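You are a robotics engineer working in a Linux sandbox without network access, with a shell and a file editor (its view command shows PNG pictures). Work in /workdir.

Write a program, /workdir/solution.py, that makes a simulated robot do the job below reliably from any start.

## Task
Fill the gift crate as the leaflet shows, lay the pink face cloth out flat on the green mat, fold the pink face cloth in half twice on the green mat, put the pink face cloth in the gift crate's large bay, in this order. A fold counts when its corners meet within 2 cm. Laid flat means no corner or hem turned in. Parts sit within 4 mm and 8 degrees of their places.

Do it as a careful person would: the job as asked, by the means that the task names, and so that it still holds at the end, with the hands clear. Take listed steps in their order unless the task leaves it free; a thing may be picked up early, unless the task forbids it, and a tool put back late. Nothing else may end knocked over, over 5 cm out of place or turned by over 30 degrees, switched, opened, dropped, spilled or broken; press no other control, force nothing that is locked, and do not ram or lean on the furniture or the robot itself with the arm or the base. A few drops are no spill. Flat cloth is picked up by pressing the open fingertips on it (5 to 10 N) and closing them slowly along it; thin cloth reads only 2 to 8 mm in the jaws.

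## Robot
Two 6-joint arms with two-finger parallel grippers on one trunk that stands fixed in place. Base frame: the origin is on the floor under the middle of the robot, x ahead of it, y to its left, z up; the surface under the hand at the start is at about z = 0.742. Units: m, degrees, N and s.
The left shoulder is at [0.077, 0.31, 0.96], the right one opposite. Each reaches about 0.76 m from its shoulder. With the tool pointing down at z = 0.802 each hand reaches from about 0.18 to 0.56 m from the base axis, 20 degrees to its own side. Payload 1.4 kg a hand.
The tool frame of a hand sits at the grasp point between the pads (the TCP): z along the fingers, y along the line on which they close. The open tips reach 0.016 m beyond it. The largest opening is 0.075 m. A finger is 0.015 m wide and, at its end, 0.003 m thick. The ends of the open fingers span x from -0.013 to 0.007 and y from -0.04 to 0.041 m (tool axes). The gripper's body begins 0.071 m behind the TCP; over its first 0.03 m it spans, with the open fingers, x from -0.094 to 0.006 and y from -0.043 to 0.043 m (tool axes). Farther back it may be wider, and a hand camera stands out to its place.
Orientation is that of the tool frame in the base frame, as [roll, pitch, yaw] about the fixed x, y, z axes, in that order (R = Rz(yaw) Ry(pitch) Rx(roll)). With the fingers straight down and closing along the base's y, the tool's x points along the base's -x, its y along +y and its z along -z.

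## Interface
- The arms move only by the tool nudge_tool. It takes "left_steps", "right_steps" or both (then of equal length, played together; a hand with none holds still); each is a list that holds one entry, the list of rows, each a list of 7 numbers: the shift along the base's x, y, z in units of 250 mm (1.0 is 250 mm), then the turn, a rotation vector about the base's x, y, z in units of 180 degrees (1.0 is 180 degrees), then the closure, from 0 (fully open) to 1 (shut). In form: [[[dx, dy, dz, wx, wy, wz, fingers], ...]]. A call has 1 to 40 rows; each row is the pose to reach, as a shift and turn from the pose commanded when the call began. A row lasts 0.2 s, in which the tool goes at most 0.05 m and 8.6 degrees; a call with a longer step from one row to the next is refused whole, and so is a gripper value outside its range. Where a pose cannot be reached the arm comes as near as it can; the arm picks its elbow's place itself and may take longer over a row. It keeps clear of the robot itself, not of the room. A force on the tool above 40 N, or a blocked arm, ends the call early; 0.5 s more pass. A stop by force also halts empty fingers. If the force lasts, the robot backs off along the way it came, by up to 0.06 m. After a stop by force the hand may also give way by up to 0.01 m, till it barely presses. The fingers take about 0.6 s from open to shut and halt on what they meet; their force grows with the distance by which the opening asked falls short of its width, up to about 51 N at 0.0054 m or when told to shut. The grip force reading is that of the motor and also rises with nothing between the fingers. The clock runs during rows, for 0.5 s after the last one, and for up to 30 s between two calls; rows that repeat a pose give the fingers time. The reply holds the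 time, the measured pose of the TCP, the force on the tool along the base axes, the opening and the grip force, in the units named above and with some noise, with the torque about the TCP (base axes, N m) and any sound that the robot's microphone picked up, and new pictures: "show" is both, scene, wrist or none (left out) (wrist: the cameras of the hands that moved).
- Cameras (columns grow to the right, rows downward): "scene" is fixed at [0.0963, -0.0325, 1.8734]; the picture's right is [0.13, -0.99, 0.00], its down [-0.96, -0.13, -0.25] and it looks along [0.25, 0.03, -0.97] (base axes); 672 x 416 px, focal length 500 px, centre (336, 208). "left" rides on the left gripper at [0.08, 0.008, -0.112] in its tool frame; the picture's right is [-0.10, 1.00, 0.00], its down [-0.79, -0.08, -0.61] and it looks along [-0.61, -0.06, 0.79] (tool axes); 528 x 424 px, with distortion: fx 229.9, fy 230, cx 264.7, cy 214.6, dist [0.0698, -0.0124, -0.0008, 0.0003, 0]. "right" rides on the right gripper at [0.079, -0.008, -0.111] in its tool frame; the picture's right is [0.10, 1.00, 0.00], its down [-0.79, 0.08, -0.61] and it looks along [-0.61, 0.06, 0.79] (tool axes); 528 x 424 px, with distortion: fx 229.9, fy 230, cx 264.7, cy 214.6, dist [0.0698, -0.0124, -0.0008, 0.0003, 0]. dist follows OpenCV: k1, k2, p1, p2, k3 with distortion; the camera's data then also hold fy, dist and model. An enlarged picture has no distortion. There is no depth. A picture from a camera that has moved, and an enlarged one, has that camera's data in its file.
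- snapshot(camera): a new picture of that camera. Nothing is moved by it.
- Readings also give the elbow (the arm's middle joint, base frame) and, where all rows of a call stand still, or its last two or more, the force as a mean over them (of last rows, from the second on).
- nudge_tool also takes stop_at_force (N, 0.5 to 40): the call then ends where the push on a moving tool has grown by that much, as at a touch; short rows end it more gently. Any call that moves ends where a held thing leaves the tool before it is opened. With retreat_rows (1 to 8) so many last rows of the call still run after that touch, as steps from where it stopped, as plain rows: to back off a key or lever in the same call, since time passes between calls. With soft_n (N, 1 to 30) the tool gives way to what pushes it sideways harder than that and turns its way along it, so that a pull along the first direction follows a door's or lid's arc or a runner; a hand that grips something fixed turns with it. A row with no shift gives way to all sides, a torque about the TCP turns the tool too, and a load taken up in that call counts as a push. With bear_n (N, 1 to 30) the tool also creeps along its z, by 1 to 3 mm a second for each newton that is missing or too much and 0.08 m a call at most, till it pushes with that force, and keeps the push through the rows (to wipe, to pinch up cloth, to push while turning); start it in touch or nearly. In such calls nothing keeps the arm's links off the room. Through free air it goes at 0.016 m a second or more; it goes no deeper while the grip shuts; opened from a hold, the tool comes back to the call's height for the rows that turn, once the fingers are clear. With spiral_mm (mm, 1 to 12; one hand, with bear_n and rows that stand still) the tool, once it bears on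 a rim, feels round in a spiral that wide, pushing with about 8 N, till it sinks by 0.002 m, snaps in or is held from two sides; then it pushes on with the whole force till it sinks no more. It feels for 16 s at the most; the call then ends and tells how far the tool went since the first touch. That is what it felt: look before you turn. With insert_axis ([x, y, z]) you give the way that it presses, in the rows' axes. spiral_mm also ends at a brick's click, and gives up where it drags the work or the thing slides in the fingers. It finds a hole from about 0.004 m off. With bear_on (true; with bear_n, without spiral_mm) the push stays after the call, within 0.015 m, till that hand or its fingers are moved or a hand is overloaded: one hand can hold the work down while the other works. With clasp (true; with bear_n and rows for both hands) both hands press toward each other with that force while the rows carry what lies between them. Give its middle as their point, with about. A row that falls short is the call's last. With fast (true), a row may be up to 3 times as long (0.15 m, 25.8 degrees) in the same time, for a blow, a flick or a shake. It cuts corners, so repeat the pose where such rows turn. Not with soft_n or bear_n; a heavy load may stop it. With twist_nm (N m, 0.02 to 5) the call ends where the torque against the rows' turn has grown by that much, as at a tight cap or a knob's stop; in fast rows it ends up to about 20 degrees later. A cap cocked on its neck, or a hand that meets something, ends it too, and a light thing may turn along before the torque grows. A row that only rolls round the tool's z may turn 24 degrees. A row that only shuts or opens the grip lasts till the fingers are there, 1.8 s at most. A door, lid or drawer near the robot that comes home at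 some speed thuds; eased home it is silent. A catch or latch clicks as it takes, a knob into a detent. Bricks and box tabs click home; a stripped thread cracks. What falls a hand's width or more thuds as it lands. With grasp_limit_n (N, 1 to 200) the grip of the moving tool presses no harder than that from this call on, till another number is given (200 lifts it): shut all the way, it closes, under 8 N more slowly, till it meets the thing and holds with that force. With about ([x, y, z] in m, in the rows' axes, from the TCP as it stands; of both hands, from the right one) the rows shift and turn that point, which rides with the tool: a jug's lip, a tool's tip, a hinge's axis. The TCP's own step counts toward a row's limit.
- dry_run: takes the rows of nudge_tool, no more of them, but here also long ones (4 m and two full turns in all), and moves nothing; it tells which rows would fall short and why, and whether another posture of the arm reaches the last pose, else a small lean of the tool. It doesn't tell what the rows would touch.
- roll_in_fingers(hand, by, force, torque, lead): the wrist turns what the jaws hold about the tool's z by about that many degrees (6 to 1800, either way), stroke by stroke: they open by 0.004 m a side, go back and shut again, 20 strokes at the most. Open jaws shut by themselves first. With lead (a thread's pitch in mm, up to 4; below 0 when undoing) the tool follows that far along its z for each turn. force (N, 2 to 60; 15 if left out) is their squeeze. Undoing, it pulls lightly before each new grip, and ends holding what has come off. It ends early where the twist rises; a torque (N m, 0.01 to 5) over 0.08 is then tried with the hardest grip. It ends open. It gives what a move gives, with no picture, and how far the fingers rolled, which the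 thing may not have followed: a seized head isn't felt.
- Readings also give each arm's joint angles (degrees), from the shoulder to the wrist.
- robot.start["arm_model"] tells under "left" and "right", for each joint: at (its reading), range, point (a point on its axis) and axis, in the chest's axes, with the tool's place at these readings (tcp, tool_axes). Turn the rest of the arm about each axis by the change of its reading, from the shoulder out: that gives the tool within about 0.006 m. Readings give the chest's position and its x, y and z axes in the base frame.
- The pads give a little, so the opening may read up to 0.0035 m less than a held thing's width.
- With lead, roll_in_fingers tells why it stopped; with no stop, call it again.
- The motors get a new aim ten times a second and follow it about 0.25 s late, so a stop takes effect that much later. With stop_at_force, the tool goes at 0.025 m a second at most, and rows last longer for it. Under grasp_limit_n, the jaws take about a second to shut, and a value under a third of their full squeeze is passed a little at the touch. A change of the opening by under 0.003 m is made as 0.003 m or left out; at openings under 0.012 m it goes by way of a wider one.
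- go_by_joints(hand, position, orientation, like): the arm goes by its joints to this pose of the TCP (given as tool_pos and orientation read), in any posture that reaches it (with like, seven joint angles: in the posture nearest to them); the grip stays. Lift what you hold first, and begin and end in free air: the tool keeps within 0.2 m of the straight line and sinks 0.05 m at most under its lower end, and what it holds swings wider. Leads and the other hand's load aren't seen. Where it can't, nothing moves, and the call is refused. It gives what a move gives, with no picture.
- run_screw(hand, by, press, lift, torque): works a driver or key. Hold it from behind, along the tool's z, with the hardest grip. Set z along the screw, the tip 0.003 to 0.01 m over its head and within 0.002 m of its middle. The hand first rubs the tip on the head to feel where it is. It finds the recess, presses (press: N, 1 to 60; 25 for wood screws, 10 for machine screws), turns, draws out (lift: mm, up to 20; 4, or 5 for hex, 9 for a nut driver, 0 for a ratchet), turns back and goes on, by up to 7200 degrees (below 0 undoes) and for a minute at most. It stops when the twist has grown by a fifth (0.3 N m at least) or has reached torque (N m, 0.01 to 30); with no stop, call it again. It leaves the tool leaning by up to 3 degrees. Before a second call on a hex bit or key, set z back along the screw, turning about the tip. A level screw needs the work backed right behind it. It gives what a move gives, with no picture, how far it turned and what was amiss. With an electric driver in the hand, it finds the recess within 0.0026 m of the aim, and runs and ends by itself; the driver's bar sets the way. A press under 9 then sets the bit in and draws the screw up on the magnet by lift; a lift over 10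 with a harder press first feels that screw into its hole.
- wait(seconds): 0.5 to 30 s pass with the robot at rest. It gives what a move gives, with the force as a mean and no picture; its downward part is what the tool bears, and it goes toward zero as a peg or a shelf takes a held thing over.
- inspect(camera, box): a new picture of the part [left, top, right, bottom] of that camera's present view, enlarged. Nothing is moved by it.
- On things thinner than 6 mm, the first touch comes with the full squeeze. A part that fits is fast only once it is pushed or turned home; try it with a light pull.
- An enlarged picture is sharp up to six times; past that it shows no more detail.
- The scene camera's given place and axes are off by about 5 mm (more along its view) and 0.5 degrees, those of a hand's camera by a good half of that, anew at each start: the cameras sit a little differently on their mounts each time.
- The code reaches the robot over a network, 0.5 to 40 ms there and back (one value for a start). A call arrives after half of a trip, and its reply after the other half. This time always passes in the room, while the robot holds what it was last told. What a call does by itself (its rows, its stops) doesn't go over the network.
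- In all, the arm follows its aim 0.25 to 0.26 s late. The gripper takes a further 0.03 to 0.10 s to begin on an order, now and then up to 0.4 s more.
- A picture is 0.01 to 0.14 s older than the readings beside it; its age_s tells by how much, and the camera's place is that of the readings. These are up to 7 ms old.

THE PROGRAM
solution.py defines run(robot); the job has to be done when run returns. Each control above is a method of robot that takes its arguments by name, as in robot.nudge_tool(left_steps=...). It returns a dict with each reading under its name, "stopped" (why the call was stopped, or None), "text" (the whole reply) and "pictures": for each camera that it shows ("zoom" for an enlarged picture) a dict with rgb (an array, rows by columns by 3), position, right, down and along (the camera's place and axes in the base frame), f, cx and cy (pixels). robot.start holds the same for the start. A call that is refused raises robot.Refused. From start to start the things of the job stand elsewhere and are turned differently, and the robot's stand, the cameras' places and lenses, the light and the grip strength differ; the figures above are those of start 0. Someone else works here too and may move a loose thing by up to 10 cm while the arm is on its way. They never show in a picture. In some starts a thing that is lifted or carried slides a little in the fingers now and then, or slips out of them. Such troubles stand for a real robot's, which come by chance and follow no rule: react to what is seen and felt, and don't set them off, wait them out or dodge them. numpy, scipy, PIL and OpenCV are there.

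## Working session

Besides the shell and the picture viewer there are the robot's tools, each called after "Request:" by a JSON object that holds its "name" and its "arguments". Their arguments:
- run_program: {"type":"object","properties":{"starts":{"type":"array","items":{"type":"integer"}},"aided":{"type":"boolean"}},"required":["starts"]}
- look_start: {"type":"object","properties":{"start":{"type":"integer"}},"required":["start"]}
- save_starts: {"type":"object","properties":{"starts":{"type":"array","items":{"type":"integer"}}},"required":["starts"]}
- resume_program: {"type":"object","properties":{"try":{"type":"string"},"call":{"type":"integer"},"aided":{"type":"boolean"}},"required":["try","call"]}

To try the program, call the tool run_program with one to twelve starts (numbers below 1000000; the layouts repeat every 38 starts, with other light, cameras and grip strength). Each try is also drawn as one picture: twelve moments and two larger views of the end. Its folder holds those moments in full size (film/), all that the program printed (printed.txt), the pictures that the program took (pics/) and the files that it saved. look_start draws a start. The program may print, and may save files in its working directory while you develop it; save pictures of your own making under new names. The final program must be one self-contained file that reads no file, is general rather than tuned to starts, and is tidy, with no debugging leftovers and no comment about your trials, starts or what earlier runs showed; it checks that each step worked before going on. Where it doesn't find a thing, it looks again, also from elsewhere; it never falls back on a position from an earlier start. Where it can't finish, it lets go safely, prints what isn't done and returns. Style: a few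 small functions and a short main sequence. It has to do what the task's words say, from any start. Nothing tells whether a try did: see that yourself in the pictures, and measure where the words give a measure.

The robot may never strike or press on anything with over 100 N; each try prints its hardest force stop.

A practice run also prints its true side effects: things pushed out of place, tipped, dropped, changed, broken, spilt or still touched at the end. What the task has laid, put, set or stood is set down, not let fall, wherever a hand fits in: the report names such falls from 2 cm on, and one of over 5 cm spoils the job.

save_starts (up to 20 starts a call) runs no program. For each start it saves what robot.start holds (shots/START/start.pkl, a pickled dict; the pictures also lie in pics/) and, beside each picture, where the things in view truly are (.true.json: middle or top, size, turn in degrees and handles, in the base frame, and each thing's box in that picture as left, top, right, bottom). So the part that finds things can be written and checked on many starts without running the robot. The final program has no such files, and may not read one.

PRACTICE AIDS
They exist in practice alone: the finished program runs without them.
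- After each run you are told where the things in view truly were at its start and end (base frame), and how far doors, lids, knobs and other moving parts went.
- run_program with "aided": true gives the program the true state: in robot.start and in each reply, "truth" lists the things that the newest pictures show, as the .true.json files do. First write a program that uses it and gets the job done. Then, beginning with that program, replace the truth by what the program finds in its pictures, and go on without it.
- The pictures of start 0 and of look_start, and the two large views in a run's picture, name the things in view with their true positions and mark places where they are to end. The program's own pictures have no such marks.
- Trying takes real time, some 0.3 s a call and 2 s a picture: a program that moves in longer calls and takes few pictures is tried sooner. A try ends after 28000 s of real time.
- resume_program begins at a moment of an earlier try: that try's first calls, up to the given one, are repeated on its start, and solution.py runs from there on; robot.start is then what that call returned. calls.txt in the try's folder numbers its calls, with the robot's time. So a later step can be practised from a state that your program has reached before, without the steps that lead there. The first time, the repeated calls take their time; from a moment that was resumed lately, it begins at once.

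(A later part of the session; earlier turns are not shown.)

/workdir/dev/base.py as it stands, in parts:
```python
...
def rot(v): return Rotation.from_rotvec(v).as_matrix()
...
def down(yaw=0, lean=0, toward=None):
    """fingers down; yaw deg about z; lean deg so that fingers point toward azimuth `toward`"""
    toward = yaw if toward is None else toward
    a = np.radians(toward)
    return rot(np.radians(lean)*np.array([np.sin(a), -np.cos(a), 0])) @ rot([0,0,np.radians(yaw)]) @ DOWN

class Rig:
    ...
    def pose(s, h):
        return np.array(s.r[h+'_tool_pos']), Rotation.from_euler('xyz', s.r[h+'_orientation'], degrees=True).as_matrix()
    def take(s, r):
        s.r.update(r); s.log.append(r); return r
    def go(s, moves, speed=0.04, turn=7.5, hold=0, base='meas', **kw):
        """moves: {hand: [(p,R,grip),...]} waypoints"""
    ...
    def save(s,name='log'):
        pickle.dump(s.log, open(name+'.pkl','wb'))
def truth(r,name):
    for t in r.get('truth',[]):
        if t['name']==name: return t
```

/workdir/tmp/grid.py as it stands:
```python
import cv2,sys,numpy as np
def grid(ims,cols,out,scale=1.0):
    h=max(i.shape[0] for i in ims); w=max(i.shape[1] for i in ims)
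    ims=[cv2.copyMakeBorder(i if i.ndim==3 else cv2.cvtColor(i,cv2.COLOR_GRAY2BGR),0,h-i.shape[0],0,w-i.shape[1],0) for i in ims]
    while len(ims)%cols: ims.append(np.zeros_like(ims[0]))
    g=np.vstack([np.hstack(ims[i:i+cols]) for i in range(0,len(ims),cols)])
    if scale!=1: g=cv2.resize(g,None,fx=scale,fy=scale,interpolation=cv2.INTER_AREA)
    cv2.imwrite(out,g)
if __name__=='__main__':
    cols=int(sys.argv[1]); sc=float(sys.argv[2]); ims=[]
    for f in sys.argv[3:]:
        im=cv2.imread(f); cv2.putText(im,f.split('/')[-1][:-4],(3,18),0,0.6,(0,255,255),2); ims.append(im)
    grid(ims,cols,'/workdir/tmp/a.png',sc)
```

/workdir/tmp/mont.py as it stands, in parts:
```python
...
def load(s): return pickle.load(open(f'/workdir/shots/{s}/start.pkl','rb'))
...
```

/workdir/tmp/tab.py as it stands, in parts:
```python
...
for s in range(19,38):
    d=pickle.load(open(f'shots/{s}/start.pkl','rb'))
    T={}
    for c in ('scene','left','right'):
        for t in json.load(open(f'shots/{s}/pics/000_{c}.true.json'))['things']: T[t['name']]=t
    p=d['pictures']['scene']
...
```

Request:
{"name": "run_program", "arguments": {"starts": [0], "aided": true}}

```text
start 0: the program ran to its end; ended at 45 s after 40 calls; force stops 0; side effects: none; picture: runs/006_start0/film.png
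truly, at the start (base frame, m): soap dish middle [0.269, 0.167, 0.751], turned 171.0 degrees; round soap middle [0.556, 0.173, 0.752], turned 39.0 degrees; bath oil vial middle [0.459, 0.24, 0.776], turned 99.0 degrees; salt jar middle [0.592, 0.296, 0.773], turned -76.0 degrees; pink face cloth middle [0.452, -0.106, 0.763], its own corners [[0.458, -0.034, 0.746], [0.4, -0.115, 0.745], [0.478, -0.242, 0.745], [0.531, -0.034, 0.746]], 34% lying open; green mat top [0.433, -0.075, 0.742], turned 90.0 degrees; gift crate's large bay top [0.452, -0.4, 0.745], turned 90.0 degrees; yellow cap middle [0.312, 0.391, 0.753], turned -90.0 degrees; green cap middle [0.353, 0.391, 0.753], turned -90.0 degrees; pink cap middle [0.312, 0.35, 0.753], turned -90.0 degrees; yellow cap middle [0.353, 0.35, 0.753], turned -90.0 degrees; pink cap middle [0.394, 0.391, 0.753], turned -90.0 degrees; green cap middle [0.312, 0.309, 0.753], turned -90.0 degrees; cap tray middle [0.353, 0.35, 0.744], turned -90.0 degrees; green cap middle [0.394, 0.35, 0.753], turned -90.0 degrees; yellow cap middle [0.353, 0.309, 0.753], turned -90.0 degrees
truly, at the end (base frame, m): soap dish middle [0.269, 0.167, 0.751], turned 171.0 degrees; round soap middle [0.556, 0.173, 0.752], turned 39.0 degrees; bath oil vial middle [0.459, 0.24, 0.776], turned 99.0 degrees; salt jar middle [0.592, 0.296, 0.773], turned -76.0 degrees; pink face cloth middle [0.452, -0.106, 0.763], its own corners [[0.458, -0.034, 0.746], [0.4, -0.115, 0.745], [0.478, -0.242, 0.745], [0.531, -0.034, 0.746]], 34% lying open; green mat top [0.433, -0.075, 0.742], turned 90.0 degrees; gift crate's large bay top [0.452, -0.4, 0.745], turned 90.0 degrees; gift crate middle [0.408, -0.4, 0.756], turned -90.0 degrees; yellow cap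 middle [0.312, 0.391, 0.753], turned -90.0 degrees; green cap middle [0.353, 0.391, 0.753], turned -90.0 degrees; pink cap middle [0.312, 0.35, 0.753], turned -90.0 degrees; pink cap middle [0.394, 0.391, 0.753], turned -90.0 degrees; yellow cap middle [0.353, 0.35, 0.753], turned -90.0 degrees; green cap middle [0.394, 0.35, 0.753], turned -90.0 degrees; cap tray middle [0.353, 0.35, 0.744], turned -90.0 degrees; green cap middle [0.312, 0.309, 0.753], turned -90.0 degrees
t_finger_gap: 0.0751
left_gripper_force: 0.1
left_joint angles: [-27.6, 11.3, 0.0, 87.7, 81.1, 90.3, -27.5]
left_elbow: [0.1239, 0.3329, 1.2189]
right_tool_pos: [0.2975, -0.1883, 0.7581]
right_orientation: [179.5, -0.2, -143.1]
right_ft_force: [1.1, 1.5, 2.2]
right_torque: [-0.01, -0.04, 0.0]
right_finger_gap: 0.0
right_gripper_force: 38.8
right_joint angles: [26.6, 28.5, 0.0, 125.6, 26.3, 89.6, -10.3]
right_elbow: [0.1902, -0.2349, 1.192]
right joints allow a turn about the tool's z of: [130.0, -110.0]
chest position: [0.0, -0.0001, 0.9598]
chest axes: [[1.0, 0.0, 0.0], [0.0, 1.0, 0.0], [0.0, 0.0, 1.0]]
stopped in row 1 (right hand): the force on the tool changed by as much as was asked; the commanded pose now lies on the row's line, as far along as the tool got stopped in row 1 (right hand): the force on the tool changed by as much as was asked; the commanded pose now lies on the row's line, as far along as the tool got 62.3
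clock: 43.8
left_tool_pos: [0.3014, 0.4502, 0.9995]
left_orientation: [179.8, -0.3, -179.9]
left_ft_force: [-0.6, -0.2, 0.4]
left_mean force: [-0.11, -0.25, -0.18]
left_torque: [-0.01, 0.03, 0.01]
left_finger_gap: 0.0751
left_gripper_force: 0.1
left_joint angles: [-27.6, 11.3, 0.0, 87.7, 81.1, 90.3, -27.5]
left_elbow: [0.1239, 0.3329, 1.2189]
right_tool_pos: [0.2976, -0.1885, 0.7582]
right_orientation: [179.6, 0.0, -143.0]
right_ft_force: [2.5, 1.6, 1.2]
right_mean force: [1.66, 1.63, 1.47]
right_torque: [0.01, 0.0, -0.01]
right_finger_gap: 0.0
right_gripper_force: 39.4
right_joint angles: [26.6, 28.3, 0.0, 125.8, 26.0, 89.6, -10.4]
right_elbow: [0.1902, -0.2349, 1.192]
chest position: [0.0, -0.0001, 0.9598]
chest axes: [[1.0, 0.0, 0.0], [0.0, 1.0, 0.0], [0.0, 0.0, 1.0]]
clock: 44.5
left_tool_pos: [0.3014, 0.4502, 0.9995]
left_orientation: [179.8, -0.3, -179.9]
left_ft_force: [-0.7, -0.2, -0.3]
left_torque: [0.0, -0.02, -0.02]
left_finger_gap: 0.0751
left_gripper_force: 0.0
left_joint angles: [-27.6, 11.3, 0.0, 87.7, 81.1, 90.3, -27.5]
left_elbow: [0.1239, 0.3329, 1.2189]
right_tool_pos: [0.3027, -0.1871, 0.7853]
right_orientation: [179.8, 1.3, -143.0]
right_ft_force: [-0.2, -0.6, -0.3]
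right_torque: [0.05, -0.02, -0.03]
right_finger_gap: 0.0
right_gripper_force: 39.4
right_joint angles: [26.4, 23.4, 0.0, 124.5, 30.8, 89.6, -10.6]
right_elbow: [0.172, -0.2442, 1.2019]
right joints allow a turn about the tool's z of: [130.0, -110.0]
chest position: [0.0, -0.0001, 0.9598]
chest axes: [[1.0, 0.0, 0.0], [0.0, 1.0, 0.0], [0.0, 0.0, 1.0]]
```

```bash
cd /workdir; d=$(ls -d runs/*|tail -1); ls $d $d/pics; cat $d/printed.txt
```

```text
runs/006_start0:
calls.txt
film
film.png
log.pkl
pics
printed.txt
solution.py

runs/006_start0/pics:
000_left.json
000_left.png
000_right.json
000_right.png
000_scene.json
000_scene.png
003_right.json
003_right.png
004_right.json
004_right.png
005_right.json
005_right.png
006_right.json
006_right.png
008_right.json
008_right.png
009_right.json
009_right.png
010_right.json
010_right.png
012_right.json
012_right.png
013_right.json
013_right.png
014_right.json
014_right.png
015_right.json
015_right.png
017_right.json
017_right.png
018_right.json
018_right.png
045_right.json
045_right.png
047_right.json
047_right.png
{'stopped': None, 'text': 'right hand would fall short: row 1, 2, 3 (row 1: joint 4 at its end (1 is at the shoulder); short by 0.18 m and 0.0 degrees; no clear posture reaches the last pose from here)', 'right hand would fall short': 'row 1, 2, 3 (row 1: joint 4 at its end (1 is at the shoulder); short by 0.18 m and 0.0 degrees; no clear posture reaches the last pose from here)', 'truth': [{'name': 'soap dish', 'centre': [0.269, 0.167, 0.751], 'size': [0.085, 0.056, 0.023], 'yaw': 171.0, 'tilt': 0, 'foot_top_z': [0.74, 0.763]}, {'name': 'round soap', 'centre': [0.556, 0.173, 0.752], 'size': [0.052, 0.052, 0.024], 'yaw': 39.0, 'tilt': 0, 'foot_top_z': [0.74, 0.764]}, {'name': 'bath oil vial', 'centre': [0.459, 0.24, 0.776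], 'size': [0.024, 0.024, 0.072], 'yaw': 99.0, 'tilt': 0, 'foot_top_z': [0.74, 0.812]}, {'name': 'salt jar', 'centre': [0.592, 0.296, 0.773], 'size': [0.042, 0.042, 0.066], 'yaw': -76.0, 'tilt': 0, 'foot_top_z': [0.74, 0.806]}, {'name': 'pink face cloth', 'centre': [0.452, -0.106, 0.763], 'corners': [[0.386, -0.025, 0.765], [0.478, -0.242, 0.745], [0.518, -0.208, 0.75], [0.531, -0.034, 0.746]], 'top_z': 0.799, 'own_corners': [[0.458, -0.034, 0.746], [0.4, -0.115, 0.745], [0.478, -0.242, 0.745], [0.531, -0.034, 0.746]], 'lies_open': 0.34}, {'name': 'green mat', 'top': [0.433, -0.075, 0.742], 'size': [0.406, 0.376], 'yaw': 90.0}, {'name': "gift crate's large bay", 'top': [0.452, -0.4, 0.745], 'size': [0.188, 0.19], 'yaw': 90.0}, {'name': 'yellow cap', 'centre': [0.312, 0.391, 0.753], 'size': [0.016, 0.016, 0.018], 'yaw': -90.0, 'tilt': 0, 'foot_top_z': [0.744, 0.762]}, {'name': 'green cap', 'centre': [0.353, 0.391, 0.753], 'size': [0.016, 0.016, 0.018], 'yaw': -90.0, 'tilt': 0, 'foot_top_z': [0.744, 0.762]}, {'name': 'pink cap', 'centre': [0.312, 0.35, 0.753], 'size': [0.016, 0.016, 0.018], 'yaw': -90.0, 'tilt': 0, 'foot_top_z': [0.744, 0.762]}, {'name': 'yellow cap', 'centre': [0.353, 0.35, 0.753], 'size': [0.016, 0.016, 0.018], 'yaw': -90.0, 'tilt': 0, 'foot_top_z': [0.744, 0.762]}, {'name': 'pink cap', 'centre': [0.394, 0.391, 0.753], 'size': [0.016, 0.016, 0.018], 'yaw': -90.0, 'tilt': 0, 'foot_top_z': [0.744, 0.762]}, {'name': 'green cap', 'centre': [0.312, 0.309, 0.753], 'size': [0.016, 0.016, 0.018], 'yaw': -90.0, 'tilt': 0, 'foot_top_z': [0.744, 0.762]}, {'name': 'cap tray', 'centre': [0.353, 0.35, 0.744], 'size': [0.15, 0.15, 0.009], 'yaw': -90.0, 'tilt': 0, 'foot_top_z': [0.74, 0.749]}, {'name': 'green cap', 'centre': [0.394, 0.35, 0.753], 'size': [0.016, 0.016,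 0.018], 'yaw': -90.0, 'tilt': 0, 'foot_top_z': [0.744, 0.762]}, {'name': 'yellow cap', 'centre': [0.353, 0.309, 0.753], 'size': [0.016, 0.016, 0.018], 'yaw': -90.0, 'tilt': 0, 'foot_top_z': [0.744, 0.762]}], 'pictures': {}}
[ 0.3  -0.1   0.98] err [-3.8 -3.5  3.5] [-0.1055  0.6992  0.9006] [-0.7, -0.1, 1.0] [35.0, 16.1, 0.0, 85.5, 79.0, 89.7, 34.1] None 1.7 4.0
[ 0.35 -0.15  0.9 ] err [-2.1  0.3  2.4] [-0.1657  0.7089 -1.8012] [-2.0, -1.5, 0.1] [27.6, 23.8, 0.0, 93.6, 63.3, 89.8, -0.6] None 3.2 6.7
[ 0.4  -0.1   0.85] err [-2.5 -1.3  2. ] [0.1224 0.1871 0.4998] [-3.1, -1.7, -0.8] [30.4, 41.0, 0.0, 78.2, 61.0, 89.8, -0.1] None 4.4 8.4
[0.45 0.   0.95] err [-18.7 -39.2 -40.4] [  1.1306  -0.8305 -12.5994] [-4.8, -3.3, -0.5] [36.1, 58.1, 0.0, 33.8, 86.7, 89.8, -11.3] None 5.7 10.8
[ 0.5  -0.1   0.95] err [-22.8 -42.4 -42.6] [ -0.1536   0.5169 -10.499 ] [7.8, 1.5, 0.8] [18.0, 55.2, 0.0, 40.2, 85.1, 89.9, 28.5] None 8.0 14.1
[ 0.35 -0.35  0.95] err [-21.1 -38.7 -39.6] [ -0.1406   0.5211 -13.399 ] [3.5, -2.2, -0.1] [-17.4, 14.4, 0.0, 104.4, 61.7, 90.3, -4.0] None 10.2 17.4
[ 0.35 -0.35  0.95] err [-21.  -42.3 -40.7] [  0.0447   0.3983 -12.7999] [3.1, -1.2, -0.1] [-10.1, 5.1, 0.0, 115.6, 59.7, 89.9, -87.3] None 13.5 21.5
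[ 0.35 -0.35  0.95] err [-19.7 -40.2 -39.9] [  -0.1428   -0.0206 -163.5999] [0.8, -0.4, -0.2] [-10.6, 0.3, 0.0, 120.4, 59.4, 90.0, -117.0] None 15.1 23.8
[ 0.35 -0.35  0.85] err [-28.  -38.8 -39.7] [  -2.753     0.9059 -163.2627] [0.6, 0.0, 0.3] [-10.6, 11.6, 0.0, 133.7, 36.7, 90.0, -117.3] None 16.2 25.3
[ 0.35 -0.35  0.85] err [-21.3 -39.4 -40.6] [ 0.1399  0.4265 16.8006] [0.3, 0.2, 0.7] [-10.5, 11.9, 0.0, 133.8, 34.8, 90.0, -117.3] None 16.9 26.6
[ 0.45 -0.35  0.9 ] err [-15.1 -39.3 -39.9] [-0.2629 -0.8592 19.0968] [-4.2, 0.6, 0.0] [-10.2, 36.6, 0.0, 83.5, 59.0, 90.0, -29.3] None 20.1 29.8
[ 0.35 -0.1   0.95] err [-16.7 -42.5 -44.8] [ 7.5918 -1.7136 16.8588] [-4.9, -1.3, 0.3] [24.4, 41.2, 0.0, 73.6, 86.6, 80.6, 4.1] None 22.0 32.3
[ 0.45 -0.1   0.9 ] err [-29.2 -42.7 -45.7] [-8.0914 -1.4016 14.1658] [2.9, 2.3, -0.2] [24.8, 17.8, 0.0, 115.3, 19.8, 87.6, -20.8] None 24.3 36.4
clock: 24.3
left_tool_pos: [0.3013, 0.4501, 0.9996]
left_orientation: [179.8, -0.3, -179.9]
left_ft_force: [-0.3, 0.1, -0.2]
left_torque: [0.02, -0.01, -0.02]
left_finger_gap: 0.0751
left_gripper_force: 0.0
left_joint angles: [-27.6, 11.3, 0.0, 87.7, 81.2, 90.3, -27.5]
left_elbow: [0.1239, 0.3329, 1.2189]
right_tool_pos: [0.4208, -0.1427, 0.8543]
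right_orientation: [-171.9, 26.0, -132.0]
right_ft_force: [2.9, 2.3, -0.2]
right_torque: [-0.02, 0.05, -0.06]
right_finger_gap: 0.0751
right_gripper_force: 0.1
right_joint angles: [24.8, 17.8, 0.0, 115.3, 19.8, 87.6, -20.8]
right_elbow: [0.152, -0.258, 1.2111]
right joints allow a turn about the tool's z of: [140.0, -100.0]
chest position: [0.0, -0.0001, 0.9598]
chest axes: [[1.0, 0.0, 0.0], [0.0, 1.0, 0.0], [0.0, 0.0, 1.0]]
[0, 0, 0] [ 301.5 -190.1  760.3] err [-18.5 -40.1 -39.7] [ 0.594  -0.2459 17.7016] [-0.4, -0.4, 1.5]
[2, 0, 0] [ 303.3 -189.7  759.4] err [-18.7 -39.7 -40.6] [ 0.5937 -0.2464 17.6016] [-2.6, -0.9, 1.8]
[2, 0, 0] [ 305.4 -188.2  759.7] err [-18.6 -38.2 -40.3] [ 0.594  -0.2459 17.7016] [-2.5, -0.9, 1.2]
[2, 0, 0] [ 307.2 -188.   760. ] err [-18.8 -38.  -40. ] [ 0.5937 -0.2464 17.6016] [-3.0, -1.1, 0.5]
[-2, 0, 0] [ 306.8 -187.8  760. ] err [-17.2 -37.8 -40. ] [ 0.5454 -0.1584 17.6013] [-0.2, 0.1, 1.0]
[-2, 0, 0] [ 302.3 -188.8  758.9] err [-19.7 -38.8 -41.1] [ 0.3912  0.3302 17.6994] [1.0, 0.2, 0.4]
[-2, 0, 0] [ 299.3 -189.4  758.3] err [-20.7 -39.4 -41.7] [ 0.2939  0.5063 17.7985] [1.7, 0.3, -1.7]
[-2, 0, 0] [ 296.6 -190.   758.7] err [-21.4 -40.  -41.3] [ 0.1975  0.6819 17.6976] [2.3, 1.5, -1.6]
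[0, 2, 0] [ 295.8 -187.5  758.7] err [-22.2 -39.5 -41.3] [ 0.2454  0.5942 17.7981] [-0.8, 0.1, -1.5]
[0, 2, 0] [ 295.6 -185.8  758.9] err [-22.4 -39.8 -41.1] [ 0.2944  0.506  17.6985] [0.6, -1.5, -0.9]
[0, 2, 0] [ 297.7 -183.4  759.5] err [-20.3 -39.4 -40.5] [ 0.3518  0.1938 17.6999] [-0.4, -1.2, 0.8]
[0, -2, 0] [ 297.3 -184.3  759.3] err [-20.7 -38.3 -40.7] [ 0.3038  0.2812 17.4996] [1.1, 0.8, 0.0]
[0, -2, 0] [ 297.8 -185.6  759.3] err [-20.2 -37.6 -40.7] [ 0.3045  0.2803 17.1996] [0.0, 0.0, -0.2]
[0, -2, 0] [ 296.1 -187.9  758.5] err [-21.9 -37.9 -41.5] [ 0.2495  0.5923 16.9981] [1.0, 0.3, 0.2]
[0, 0, 2] [ 297.2 -188.4  759.2] err [-20.8 -38.4 -42.8] [ 0.2573  0.3677 16.8992] [1.8, 1.3, -1.9]
[0, 0, 2] [ 298.  -188.   761.1] err [-20.  -38.  -42.9] [ 0.4007  0.1034 17.0003] [-0.7, 0.6, -1.6]
[0, 0, 2] [ 298.1 -187.8  763.6] err [-19.9 -37.8 -42.4] [ 0.4007  0.1034 17.0003] [0.4, 0.7, -2.4]
[0, 0, -2] [ 297.5 -188.   763.5] err [-20.5 -38.  -40.5] [ 0.3528  0.1916 16.9999] [1.3, 1.3, -0.8]
[0, 0, -2] [ 297.3 -188.6  762.5] err [-20.7 -38.6 -39.5] [ 0.3049  0.2798 16.9996] [-0.3, -0.8, 2.1]
[0, 0, -2] [ 297.4 -188.6  760.9] err [-20.6 -38.6 -39.1] [ 0.257   0.368  16.9992] [-0.2, -0.2, 2.2]
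[0, 0, -2] [ 297.5 -188.5  758.9] err [-20.5 -38.5 -39.1] [ 0.3049  0.2798 16.9996] [0.1, -0.2, 1.2]
clock: 42.2
left_tool_pos: [0.3014, 0.4502, 0.9995]
left_orientation: [179.8, -0.3, -179.9]
left_ft_force: [0.9, 0.4, 0.7]
left_torque: [0.0, -0.01, 0.0]
left_finger_gap: 0.0751
left_gripper_force: 0.1
left_joint angles: [-27.6, 11.3, 0.0, 87.7, 81.1, 90.3, -27.5]
left_elbow: [0.1239, 0.3329, 1.2189]
right_tool_pos: [0.2975, -0.1883, 0.7581]
right_orientation: [179.5, -0.2, -143.1]
right_ft_force: [1.1, 1.5, 2.2]
right_torque: [-0.01, -0.04, 0.0]
right_finger_gap: 0.0
right_gripper_force: 38.8
right_joint angles: [26.6, 28.5, 0.0, 125.6, 26.3, 89.6, -10.3]
right_elbow: [0.1902, -0.2349, 1.192]
right joints allow a turn about the tool's z of: [130.0, -110.0]
chest position: [0.0, -0.0001, 0.9598]
chest axes: [[1.0, 0.0, 0.0], [0.0, 1.0, 0.0], [0.0, 0.0, 1.0]]
stopped in row 1 (right hand): the force on the tool changed by as much as was asked; the commanded pose now lies on the row's line, as far along as the tool got stopped in row 1 (right hand): the force on the tool changed by as much as was asked; the commanded pose now lies on the row's line, as far along as the tool got 62.3
clock: 43.8
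left_tool_pos: [0.3014, 0.4502, 0.9995]
left_orientation: [179.8, -0.3, -179.9]
left_ft_force: [-0.6, -0.2, 0.4]
left_mean force: [-0.11, -0.25, -0.18]
left_torque: [-0.01, 0.03, 0.01]
left_finger_gap: 0.0751
left_gripper_force: 0.1
left_joint angles: [-27.6, 11.3, 0.0, 87.7, 81.1, 90.3, -27.5]
left_elbow: [0.1239, 0.3329, 1.2189]
right_tool_pos: [0.2976, -0.1885, 0.7582]
right_orientation: [179.6, 0.0, -143.0]
right_ft_force: [2.5, 1.6, 1.2]
right_mean force: [1.66, 1.63, 1.47]
right_torque: [0.01, 0.0, -0.01]
right_finger_gap: 0.0
right_gripper_force: 39.4
right_joint angles: [26.6, 28.3, 0.0, 125.8, 26.0, 89.6, -10.4]
right_elbow: [0.1902, -0.2349, 1.192]
chest position: [0.0, -0.0001, 0.9598]
chest axes: [[1.0, 0.0, 0.0], [0.0, 1.0, 0.0], [0.0, 0.0, 1.0]]
clock: 44.5
left_tool_pos: [0.3014, 0.4502, 0.9995]
left_orientation: [179.8, -0.3, -179.9]
left_ft_force: [-0.7, -0.2, -0.3]
left_torque: [0.0, -0.02, -0.02]
left_finger_gap: 0.0751
left_gripper_force: 0.0
left_joint angles: [-27.6, 11.3, 0.0, 87.7, 81.1, 90.3, -27.5]
left_elbow: [0.1239, 0.3329, 1.2189]
right_tool_pos: [0.3027, -0.1871, 0.7853]
right_orientation: [179.8, 1.3, -143.0]
right_ft_force: [-0.2, -0.6, -0.3]
right_torque: [0.05, -0.02, -0.03]
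right_finger_gap: 0.0
right_gripper_force: 39.4
right_joint angles: [26.4, 23.4, 0.0, 124.5, 30.8, 89.6, -10.6]
right_elbow: [0.172, -0.2442, 1.2019]
right joints allow a turn about the tool's z of: [130.0, -110.0]
chest position: [0.0, -0.0001, 0.9598]
chest axes: [[1.0, 0.0, 0.0], [0.0, 1.0, 0.0], [0.0, 0.0, 1.0]]
```

```bash
cd /workdir
cat > dev/kin.py <<'E'
UPPER, FORE, DROP, HAND = 0.2637, 0.2522, 0.0743, 0.165
class Kin:
    def __init__(s, m, chest):
        s.at=np.radians(m['at']); s.pt=np.array(m['point'])+chest; s.ax=np.array(m['axis'],float)
        s.tcp=np.array(m['tcp'])+chest; s.R=np.array(m['tool_axes']).T; s.range=np.radians(m['range'])
    def fk(s,q,frames=False):
        R=np.eye(3); t=np.zeros(3); F=[]
        for i in range(7):
            F.append((R@s.pt[i]+t, R@s.ax[i]))
            Ri=rot(s.ax[i]*(q[i]-s.at[i]))
            t=t+R@(s.pt[i]-Ri@s.pt[i]); R=R@Ri
        return (R@s.tcp+t, R@s.R, F) if frames else (R@s.tcp+t, R@s.R)
E
cat > tmp/pnp.py <<'E'
exec(open('/workdir/dev/base.py').read()); exec(open('/workdir/dev/kin.py').read())
from scipy.optimize import least_squares
import json
def camR(c): return np.stack([c['right'],c['down'],c['along']],1)
def rays(c,uv):
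    K=np.array([[c['f'],0,c['cx']],[0,c.get('fy',c['f']),c['cy']],[0,0,1]])
    n=cv2.undistortPointsIter(np.asarray(uv,float).reshape(-1,1,2),K,np.array(c.get('dist',np.zeros(5)),float),None,None,(3,20,1e-6)).reshape(-1,2)
    return np.c_[n,np.ones(len(n))]
def mat_points(c):
    im=cv2.GaussianBlur(c['rgb'].astype(np.float32),(0,0),0.7)
    r,g,b=im[...,0]+3,im[...,1]+3,im[...,2]+3
    m=((g/r>1.3)&(g/b>1.05)).astype(np.uint8)
    n,l,st,_=cv2.connectedComponentsWithStats(m)
    m=np.isin(l,[i for i in range(1,n) if st[i,4]>600]).astype(np.uint8)
    if not m.any(): return np.zeros((0,2))
    P=np.vstack([x[:,0] for x in cv2.findContours(m,cv2.RETR_LIST,cv2.CHAIN_APPROX_NONE)[0]]).astype(np.float32)
    sm=cv2.GaussianBlur(m.astype(np.float32),(0,0),2)
    N=-np.stack([cv2.Sobel(sm,5,1,0),cv2.Sobel(sm,5,0,1)],-1)[P[:,1].astype(int),P[:,0].astype(int)]
    N/=np.linalg.norm(N,axis=1,keepdims=True)+1e-9
    t=np.arange(-4,4.01,0.25,dtype=np.float32)
    S=P[:,None]+N[:,None]*t[None,:,None]
    pr=cv2.remap(im,S[...,0].astype(np.float32),S[...,1].astype(np.float32),1)
    a,o=pr[:,0],pr[:,-1]
    ok=(o[:,1]>1.4*a[:,1])&(o[:,0]<1.3*o[:,1])&(o[:,2]>0.7*o[:,1])&(P.min(1)>5)&(P[:,0]<m.shape[1]-6)&(P[:,1]<m.shape[0]-6)
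    fr=np.clip((pr[...,0]-a[:,None,0])/(o[:,None,0]-a[:,None,0]+1e-6),0,1)
    off=4.125-fr.sum(1)*0.25
    return (P+N*off[:,None])[ok]
def fit(c,mat,pts):
    d=rays(c,pts)@camR(c).T; C=np.array(c['position'])
    def res(x):
        D=d@rot(x[3:]).T; o=C+x[:3]; k=(0.742-o[2])/D[:,2]; P=o+D*k[:,None]
        e=np.abs(P[:,:2]-mat)-[0.188,0.203]
        return e.max(1)/k*c['f']
    x=np.zeros(6)
    for sc in (20,5,1.5,0.5):
        s=least_squares(lambda x:np.r_[res(x),x[:3]/0.05,x[3:]/0.2],x,loss='cauchy',f_scale=sc,x_scale=[1,1,1,3,3,3]); x=s.x
    e=res(x); cov=np.linalg.inv(s.jac.T@s.jac)
    return x,np.median(abs(e)),np.mean(abs(e)<1),np.sqrt(np.diag(cov))
def report(tag,r,h,mat):
    c=r['pictures'][h]; pts=mat_points(c)
    if len(pts)<100: return
    x,med,inl,sd=fit(c,mat,pts)
    if h=='scene':
        print(tag,len(pts),f'{med:.2f} {inl:.2f}','dC',(x[:3]*1000).round(1),'rot',np.degrees(x[3:]).round(2),'sd',(sd[:3]*1000).round(1)); return
    C=np.array(c['position']); p=np.array(r[h+'_tool_pos'])
    dp=C+x[:3]+rot(x[3:])@(p-C)-p
    q=np.array(r[h+'_joint angles']); a=np.radians(q[0])*(1 if h=='right' else -1); Z=rot([0,0,-a])
    print(tag,len(pts),f'{med:.2f} {inl:.2f}','dTCP(rad,tan,z)',(Z@dp*1000).round(1),'rot',np.degrees(Z@x[3:]).round(2),'sd',(sd[:3]*1000).round(1),q[[0,1,3,4,5,6]].round(0))
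    return x
if __name__=='__main__':
    L=pickle.load(open('runs/006_start0/log.pkl','rb'))
    for i,r in enumerate(L):
        if 'right' in r['pictures']: report(i,r,'right',np.array([0.433,-0.075]))
    for s in range(38):
        d=pickle.load(open(f'shots/{s}/start.pkl','rb')); T={}
        for c in ('scene','left','right'):
            for t in json.load(open(f'shots/{s}/pics/000_{c}.true.json'))['things']: T[t['name']]=t
        mat=np.array(T["gift crate's large bay"]['top'][:2])+[-0.019,0.325]
        report(f's{s}',d,'right',mat)
E
python3 tmp/pnp.py
```

```text
1 709 0.10 0.91 dTCP(rad,tan,z) [-4.   6.8  5.9] rot [ 0.12 -1.43  0.74] sd [0.4 1.6 0.5] [35. 16. 86. 79. 90. 34.]
2 454 0.10 0.91 dTCP(rad,tan,z) [-4.   2.8  6.3] rot [ 0.08 -1.56  0.28] sd [0.5 0.6 0.6] [28. 24. 94. 63. 90. -1.]
3 569 0.12 0.66 dTCP(rad,tan,z) [89.2 55.  50.3] rot [ -2.    18.61 -11.27] sd [1.3 1.9 0.6] [30. 41. 78. 61. 90. -0.]
4 455 0.13 0.74 dTCP(rad,tan,z) [-3.2  2.   4.7] rot [ 0.16 -1.74  0.51] sd [3.5 2.6 0.5] [ 36.  58.  34.  87.  90. -11.]
5 630 0.14 0.81 dTCP(rad,tan,z) [-5.8  2.6  4.3] rot [ 0.25 -1.33  0.62] sd [0.9 1.1 0.5] [18. 55. 40. 85. 90. 28.]
6 275 0.15 0.64 dTCP(rad,tan,z) [171.  -51.   38.8] rot [ 8.67 28.97 13.76] sd [4.9 1.4 2.6] [-17.  14. 104.  62.  90.  -4.]
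8 258 0.15 0.88 dTCP(rad,tan,z) [758.2 388.1 129. ] rot [-57.06  96.91  10.35] sd [3.8 5.4 3. ] [ -11.    0.  120.   59.   90. -117.]
11 177 0.18 0.68 dTCP(rad,tan,z) [278.1 499.4 212.5] rot [-81.12  57.38  -8.23] sd [25.9 29.7 14.9] [-10.  37.  84.  59.  90. -29.]
12 489 0.11 0.84 dTCP(rad,tan,z) [ -76.3  -47.2 -102.1] rot [ 20.26 -39.06   1.17] sd [0.3 0.3 1.5] [24. 41. 74. 87. 81.  4.]
13 441 0.11 0.71 dTCP(rad,tan,z) [180.2 104.6  90.9] rot [ -7.05  43.77 -19.47] sd [10.9 23.   8.5] [ 25.  18. 115.  20.  88. -21.]
36 556 0.10 0.98 dTCP(rad,tan,z) [-2.3  0.9  5.6] rot [ 0.01 -1.98  0.6 ] sd [0.4 0.5 1.6] [ 27.  28. 126.  26.  90. -10.]
38 410 0.09 0.97 dTCP(rad,tan,z) [-2.1  1.1  4.1] rot [-0.05 -2.28  0.61] sd [0.8 0.7 2.5] [ 26.  23. 124.  31.  90. -11.]
s0 741 0.10 0.90 dTCP(rad,tan,z) [-4.1  6.   5.1] rot [ 0.09 -1.61  0.54] sd [0.5 1.7 0.6] [31. 16. 81. 83. 90. 30.]
s5 650 0.10 0.94 dTCP(rad,tan,z) [0.6 3.7 2.3] rot [ 0.44 -0.99  5.57] sd [0.8 1.7 1. ] [27. 10. 85. 85. 90. 27.]
s8 189 0.17 0.94 dTCP(rad,tan,z) [-2.6  5.5  4.5] rot [-1.56 -0.53  3.23] sd [0.7 1.8 1.2] [31. 15. 92. 73. 90. 30.]
s9 552 0.15 0.95 dTCP(rad,tan,z) [-2.8  2.6  1.7] rot [ 1.48  1.13 -2.69] sd [0.6 1.3 0.7] [44. 16. 85. 78. 90. 43.]
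s10 448 0.13 0.85 dTCP(rad,tan,z) [-1.  15.7  2.1] rot [ 0.13 -6.26 -2.58] sd [1.8 1.6 1.1] [34. 21. 83. 75. 90. 34.]
s11 315 0.21 0.69 dTCP(rad,tan,z) [201.8 240.5  67. ] rot [-34.64  45.08 -13.91] sd [ 8.5 99.  83.7] [ 8. 19. 87. 74. 90.  7.]
s12 472 0.12 0.84 dTCP(rad,tan,z) [ 1.7 -5.6 -0.7] rot [-2.07  2.66  1.63] sd [1.6 1.8 0.8] [32. 18. 88. 74. 90. 32.]
s13 415 0.17 0.82 dTCP(rad,tan,z) [ 7.7 12.2 -4. ] rot [ 1.77 -4.1   2.91] sd [2.1 1.6 1.1] [44. 17. 89. 74. 90. 44.]
s15 687 0.07 0.92 dTCP(rad,tan,z) [1.5 8.5 1.5] rot [-0.94 -3.01 -1.2 ] sd [0.5 0.8 0.6] [46. 20. 85. 74. 90. 45.]
s16 745 0.10 0.91 dTCP(rad,tan,z) [ 4.1  0.3 -3.9] rot [-2.46 -1.36  2.16] sd [0.7 1.  0.9] [45. 19. 86. 74. 90. 44.]
s17 808 0.10 0.88 dTCP(rad,tan,z) [ 6.5  6.6 -2.8] rot [ 2.27 -4.6   2.29] sd [0.4 0.8 0.7] [18. 16. 91. 73. 90. 17.]
s18 765 0.09 0.82 dTCP(rad,tan,z) [ 4.7  1.  -6.9] rot [-2.76 -0.77 -2.39] sd [0.7 0.8 0.8] [44. 18. 79. 83. 90. 44.]
s19 535 0.12 0.98 dTCP(rad,tan,z) [ 5.8  0.  -4.5] rot [0.26 0.35 4.9 ] sd [0.7 1.7 0.8] [25.  6. 92. 82. 90. 24.]
s20 283 0.17 0.87 dTCP(rad,tan,z) [-0.2 -3.6  0.3] rot [ 0.6   1.41 -2.83] sd [1.8 1.3 1.9] [16. 13. 94. 72. 90. 15.]
s22 899 0.08 0.71 dTCP(rad,tan,z) [-1.3  0.7  0. ] rot [ 1.03 -0.61 -0.7 ] sd [0.6 0.8 0.5] [21. 20. 85. 74. 90. 20.]
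s23 573 0.14 0.87 dTCP(rad,tan,z) [ 3.5  2.7 -4.1] rot [ 0.99 -1.99 -0.87] sd [1.5 1.5 0.6] [14. 11. 88. 81. 90. 14.]
s24 116 0.13 1.00 dTCP(rad,tan,z) [ 2.2 -1.6 -0.7] rot [-0.93  0.46 -2.82] sd [3.6 6.7 5.1] [42. 12. 83. 84. 90. 41.]
s25 226 0.13 0.96 dTCP(rad,tan,z) [-0.4 -1.5 -3.8] rot [ 1.06  0.02 -1.94] sd [2.8 4.5 2.6] [44. 18. 81. 80. 90. 44.]
s26 661 0.10 0.90 dTCP(rad,tan,z) [0.2 3.3 2.1] rot [ 0.82 -1.56  2.78] sd [0.7 1.2 0.8] [14. 11. 88. 80. 90. 14.]
s27 329 0.08 0.97 dTCP(rad,tan,z) [ 3.9  3.6 11.4] rot [-0.56  1.7  -0.07] sd [30.7 11.5 30.2] [20. 19. 87. 74. 90. 19.]
s28 799 0.11 0.89 dTCP(rad,tan,z) [ 2.4 -0.  -6.6] rot [ 0.82 -0.06 -4.88] sd [0.5 1.1 0.8] [41. 11. 87. 82. 90. 40.]
s29 168 0.16 0.99 dTCP(rad,tan,z) [  7.8 -13.9   4.1] rot [ 1.33  8.69 -0.54] sd [70.1 28.7 42.1] [29. 12. 95. 72. 90. 28.]
s32 781 0.10 0.87 dTCP(rad,tan,z) [-2.4 -3.6  3.2] rot [-1.05  0.44 -0.2 ] sd [0.6 1.2 0.8] [33. 18. 83. 78. 90. 32.]
s33 807 0.12 0.91 dTCP(rad,tan,z) [2.4 1.  1.1] rot [-1.85 -1.41 -0.58] sd [0.4 1.6 0.3] [  4.  -3. 104.  79.  90.   3.]
s34 604 0.13 0.89 dTCP(rad,tan,z) [1.2 6.7 1.7] rot [ 0.73 -0.97  0.17] sd [0.5 2.6 1. ] [42. 13. 84. 83. 90. 41.]
s35 703 0.65 0.52 dTCP(rad,tan,z) [ 247.6  248.7 -130.2] rot [-50.04  42.05 -23.03] sd [ 5.7  0.7 53.6] [14. 11. 91. 78. 90. 14.]
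s37 464 0.15 0.88 dTCP(rad,tan,z) [-0.  -6.5 -1.5] rot [-1.65  4.25 -1.59] sd [1.3 1.1 0.6] [20. 19. 87. 74. 90. 19.]
```

```bash
cd /workdir; cat > dev/kin.py <<'E'
class Kin:
    def __init__(s, m, chest):
        s.at=np.radians(m['at']); s.pt=np.array(m['point'])+chest; s.ax=np.array(m['axis'],float)
        s.tcp=np.array(m['tcp'])+chest; s.R=np.array(m['tool_axes']).T; s.range=np.array(m['range'])
        s.side=-s.ax[0,2]
    def fk(s,q,frames=False):
        R=np.eye(3); t=np.zeros(3); F=[]
        for i in range(7):
            F.append((R@s.pt[i]+t, R@s.ax[i]))
            Ri=rot(s.ax[i]*(q[i]-s.at[i]))
            t=t+R@(s.pt[i]-Ri@s.pt[i]); R=R@Ri
        return (R@s.tcp+t, R@s.R, F) if frames else (R@s.tcp+t, R@s.R)
    def ik(s,p,R):
        U,F,D,H=0.2638,0.2522,0.0743,0.165
        z=R[:,2]; W=p-H*z-[s.pt[0,0],s.pt[0,1],s.pt[1,2]]
        az=np.arctan2(W[1],W[0]); u=np.array([np.cos(az),np.sin(az),0]); n=np.array([-u[1],u[0],0])
        ph=np.arctan2(z@u,z[2])%(2*np.pi)
        r=W@u-0.02-D*np.sin(ph); h=W[2]-D*np.cos(ph); d=np.hypot(r,h)
        c=(d*d-U*U-F*F)/(2*U*F)
        if abs(c)>1: return None
        e=np.arccos(c); up=np.arctan2(r,h)-np.arctan2(F*np.sin(e),U+F*c)
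        q2=np.degrees(up); q4=np.degrees(e)+13.8; q5=np.degrees(ph)-q2-q4
        a6=np.cos(ph)*u-np.array([0,0,np.sin(ph)])
        q7=np.degrees(np.arctan2(np.cross(a6,R[:,0])@z,a6@R[:,0]))
        return np.array([-s.side*np.degrees(az),q2,0,q4,q5,90+s.side*np.degrees(np.arcsin(z@n)),-s.side*q7])
    def margin(s,p,R):
        q=s.ik(np.asarray(p,float),R)
        if q is None: return -99
        m=np.minimum(q-s.range[:,0],s.range[:,1]-q); m[2]=99; m[3]=min(m[3],q[3]-22)
        return m.min()
E
cat > tmp/t.py <<'E'
exec(open('/workdir/dev/base.py').read()); exec(open('/workdir/dev/kin.py').read())
d=pickle.load(open('shots/0/start.pkl','rb'))
rng=np.random.default_rng(0)
for h in ('left','right'):
    k=Kin(d['arm_model'][h],np.array(d['chest position']))
    for i in range(4):
        q=np.degrees(k.at)+rng.normal(0,20,7); q[2]=0
        p,R=k.fk(np.radians(q)); print(h,q.round(1),(k.ik(p,R)-q).round(2))
E
python3 tmp/t.py
```

```text
left [-27.1   2.8   0.  105.8  60.7  97.6  -3. ] [-0.55 -9.21  0.   10.94 -1.79 -0.1  -0.55]
left [-10.6  -8.7   0.   91.2  72.2  43.9 -33.5] [-4.1  -6.23  0.   11.99 -1.73 -1.61 -5.52]
left [-54.5  -9.2   0.   97.3  79.6 111.2 -31.7] [-6.34 -8.39  0.    6.59 -0.5  -1.47 -6.58]
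left [ -2.3  -7.9   0.  121.7  73.3  75.5 -47.5] [-9.19 -5.54  0.    5.78  2.01  1.32 -9.37]
right [ 21.8  20.4   0.   76.5  79.7 100.5  34.8] [ 4.23 -7.98  0.   12.07 -3.29  0.21  4.3 ]
right [ 38.    2.9   0.   96.4 112.8  64.5  60.8] [ 8.51 -1.72  0.   -4.47  2.34 -4.29  8.31]
right [ 57.9  31.6   0.   74.4 112.1 128.9  66.6] [ 5.24 -5.72  0.   11.4  -2.6  -3.35  5.06]
right [57.2 23.1  0.  80.6 96.  63.9 38.4] [ 4.46 -6.9   0.    4.08  0.69 -1.44  4.73]
```

```bash
cd /workdir; sed -i 's/W=p-H\*z-\[/W=p-H*z-0.0441*R[:,0]-[/' dev/kin.py; python3 tmp/t.py
```

```text
left [-27.1   2.8   0.  105.8  60.7  97.6  -3. ] [-0.03  0.08  0.    0.13 -0.21 -0.   -0.03]
left [-10.6  -8.7   0.   91.2  72.2  43.9 -33.5] [ 0.22 -0.02  0.    0.15 -0.34  0.1   0.29]
left [-54.5  -9.2   0.   97.3  79.6 111.2 -31.7] [-0.11  0.01  0.    0.2  -0.25 -0.02 -0.11]
left [ -2.3  -7.9   0.  121.7  73.3  75.5 -47.5] [ 0.09  0.02  0.    0.2  -0.24 -0.01  0.1 ]
right [ 21.8  20.4   0.   76.5  79.7 100.5  34.8] [-0.04  0.03  0.    0.18 -0.2  -0.   -0.05]
right [ 38.    2.9   0.   96.4 112.8  64.5  60.8] [ 0.12 -0.11  0.    0.27 -0.2  -0.06  0.11]
right [ 57.9  31.6   0.   74.4 112.1 128.9  66.6] [-0.13 -0.08  0.    0.24 -0.23  0.08 -0.13]
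right [57.2 23.1  0.  80.6 96.  63.9 38.4] [ 0.09 -0.04  0.    0.25 -0.24 -0.03  0.09]
```

```bash
cd /workdir; sed -i 's/+13.8;/+13.6;/' dev/kin.py; cat >> dev/kin.py <<'E'
def travel(g,k,h,p,R,grip=None,**kw):
    p0,R0=g.pose(h); q0=np.array(g.r[h+'_joint angles']); q1=k.ik(np.asarray(p,float),R)
    n=int(np.ceil(abs(q1-q0).max()/14))+1
    wp=[]
    for t in np.linspace(0,1,n+1)[1:-1]:
        a,A=k.fk(np.radians(q0+t*(q1-q0))); wp.append((a,A,grip))
    return g.go({h:wp+[(p,R,grip)]},**kw)
E
cat > dev/e2.py <<'E'
def run(robot):
    g=Rig(robot); K={h:Kin(robot.start['arm_model'][h],np.array(robot.start['chest position'])) for h in ('left','right')}
    mat=np.array(truth(robot.start,"gift crate's large bay")['top'][:2])+[-0.019,0.325]
    rng=np.random.default_rng(1)
    park={'left':([0.25,0.55,0.98],down(50)),'right':([0.25,-0.55,0.98],down(-50))}
    travel(g,K['right'],'right',*park['right'])
    for h in ('left','right'):
        n=0
        while n<13:
            p=np.r_[mat+rng.uniform([-0.12,-0.2],[0.12,0.2]),rng.uniform(0.86,1.0)]
            if h=='right' and n>8: p[:2]=mat+[-0.025,-0.325]+rng.uniform(-0.1,0.05,2)
            az=np.degrees(np.arctan2(p[1]-0.3*K[h].side,p[0]-0.06))
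            R=down(az+rng.uniform(-90,90),rng.uniform(-10,25),az+rng.uniform(-50,50))
            if K[h].margin(p,R)<4 or p[0]<0.28: continue
            r=travel(g,K[h],h,p,R,show='wrist'); n+=1
            if r['stopped']: print(h,n,r['stopped'])
        travel(g,K[h],h,*park[h])
    g.take(robot.snapshot(camera='scene'))
    g.log.append(robot.start)
    g.save()
E
cat dev/base.py dev/kin.py dev/e2.py > solution.py
```

```text
(no output)
```

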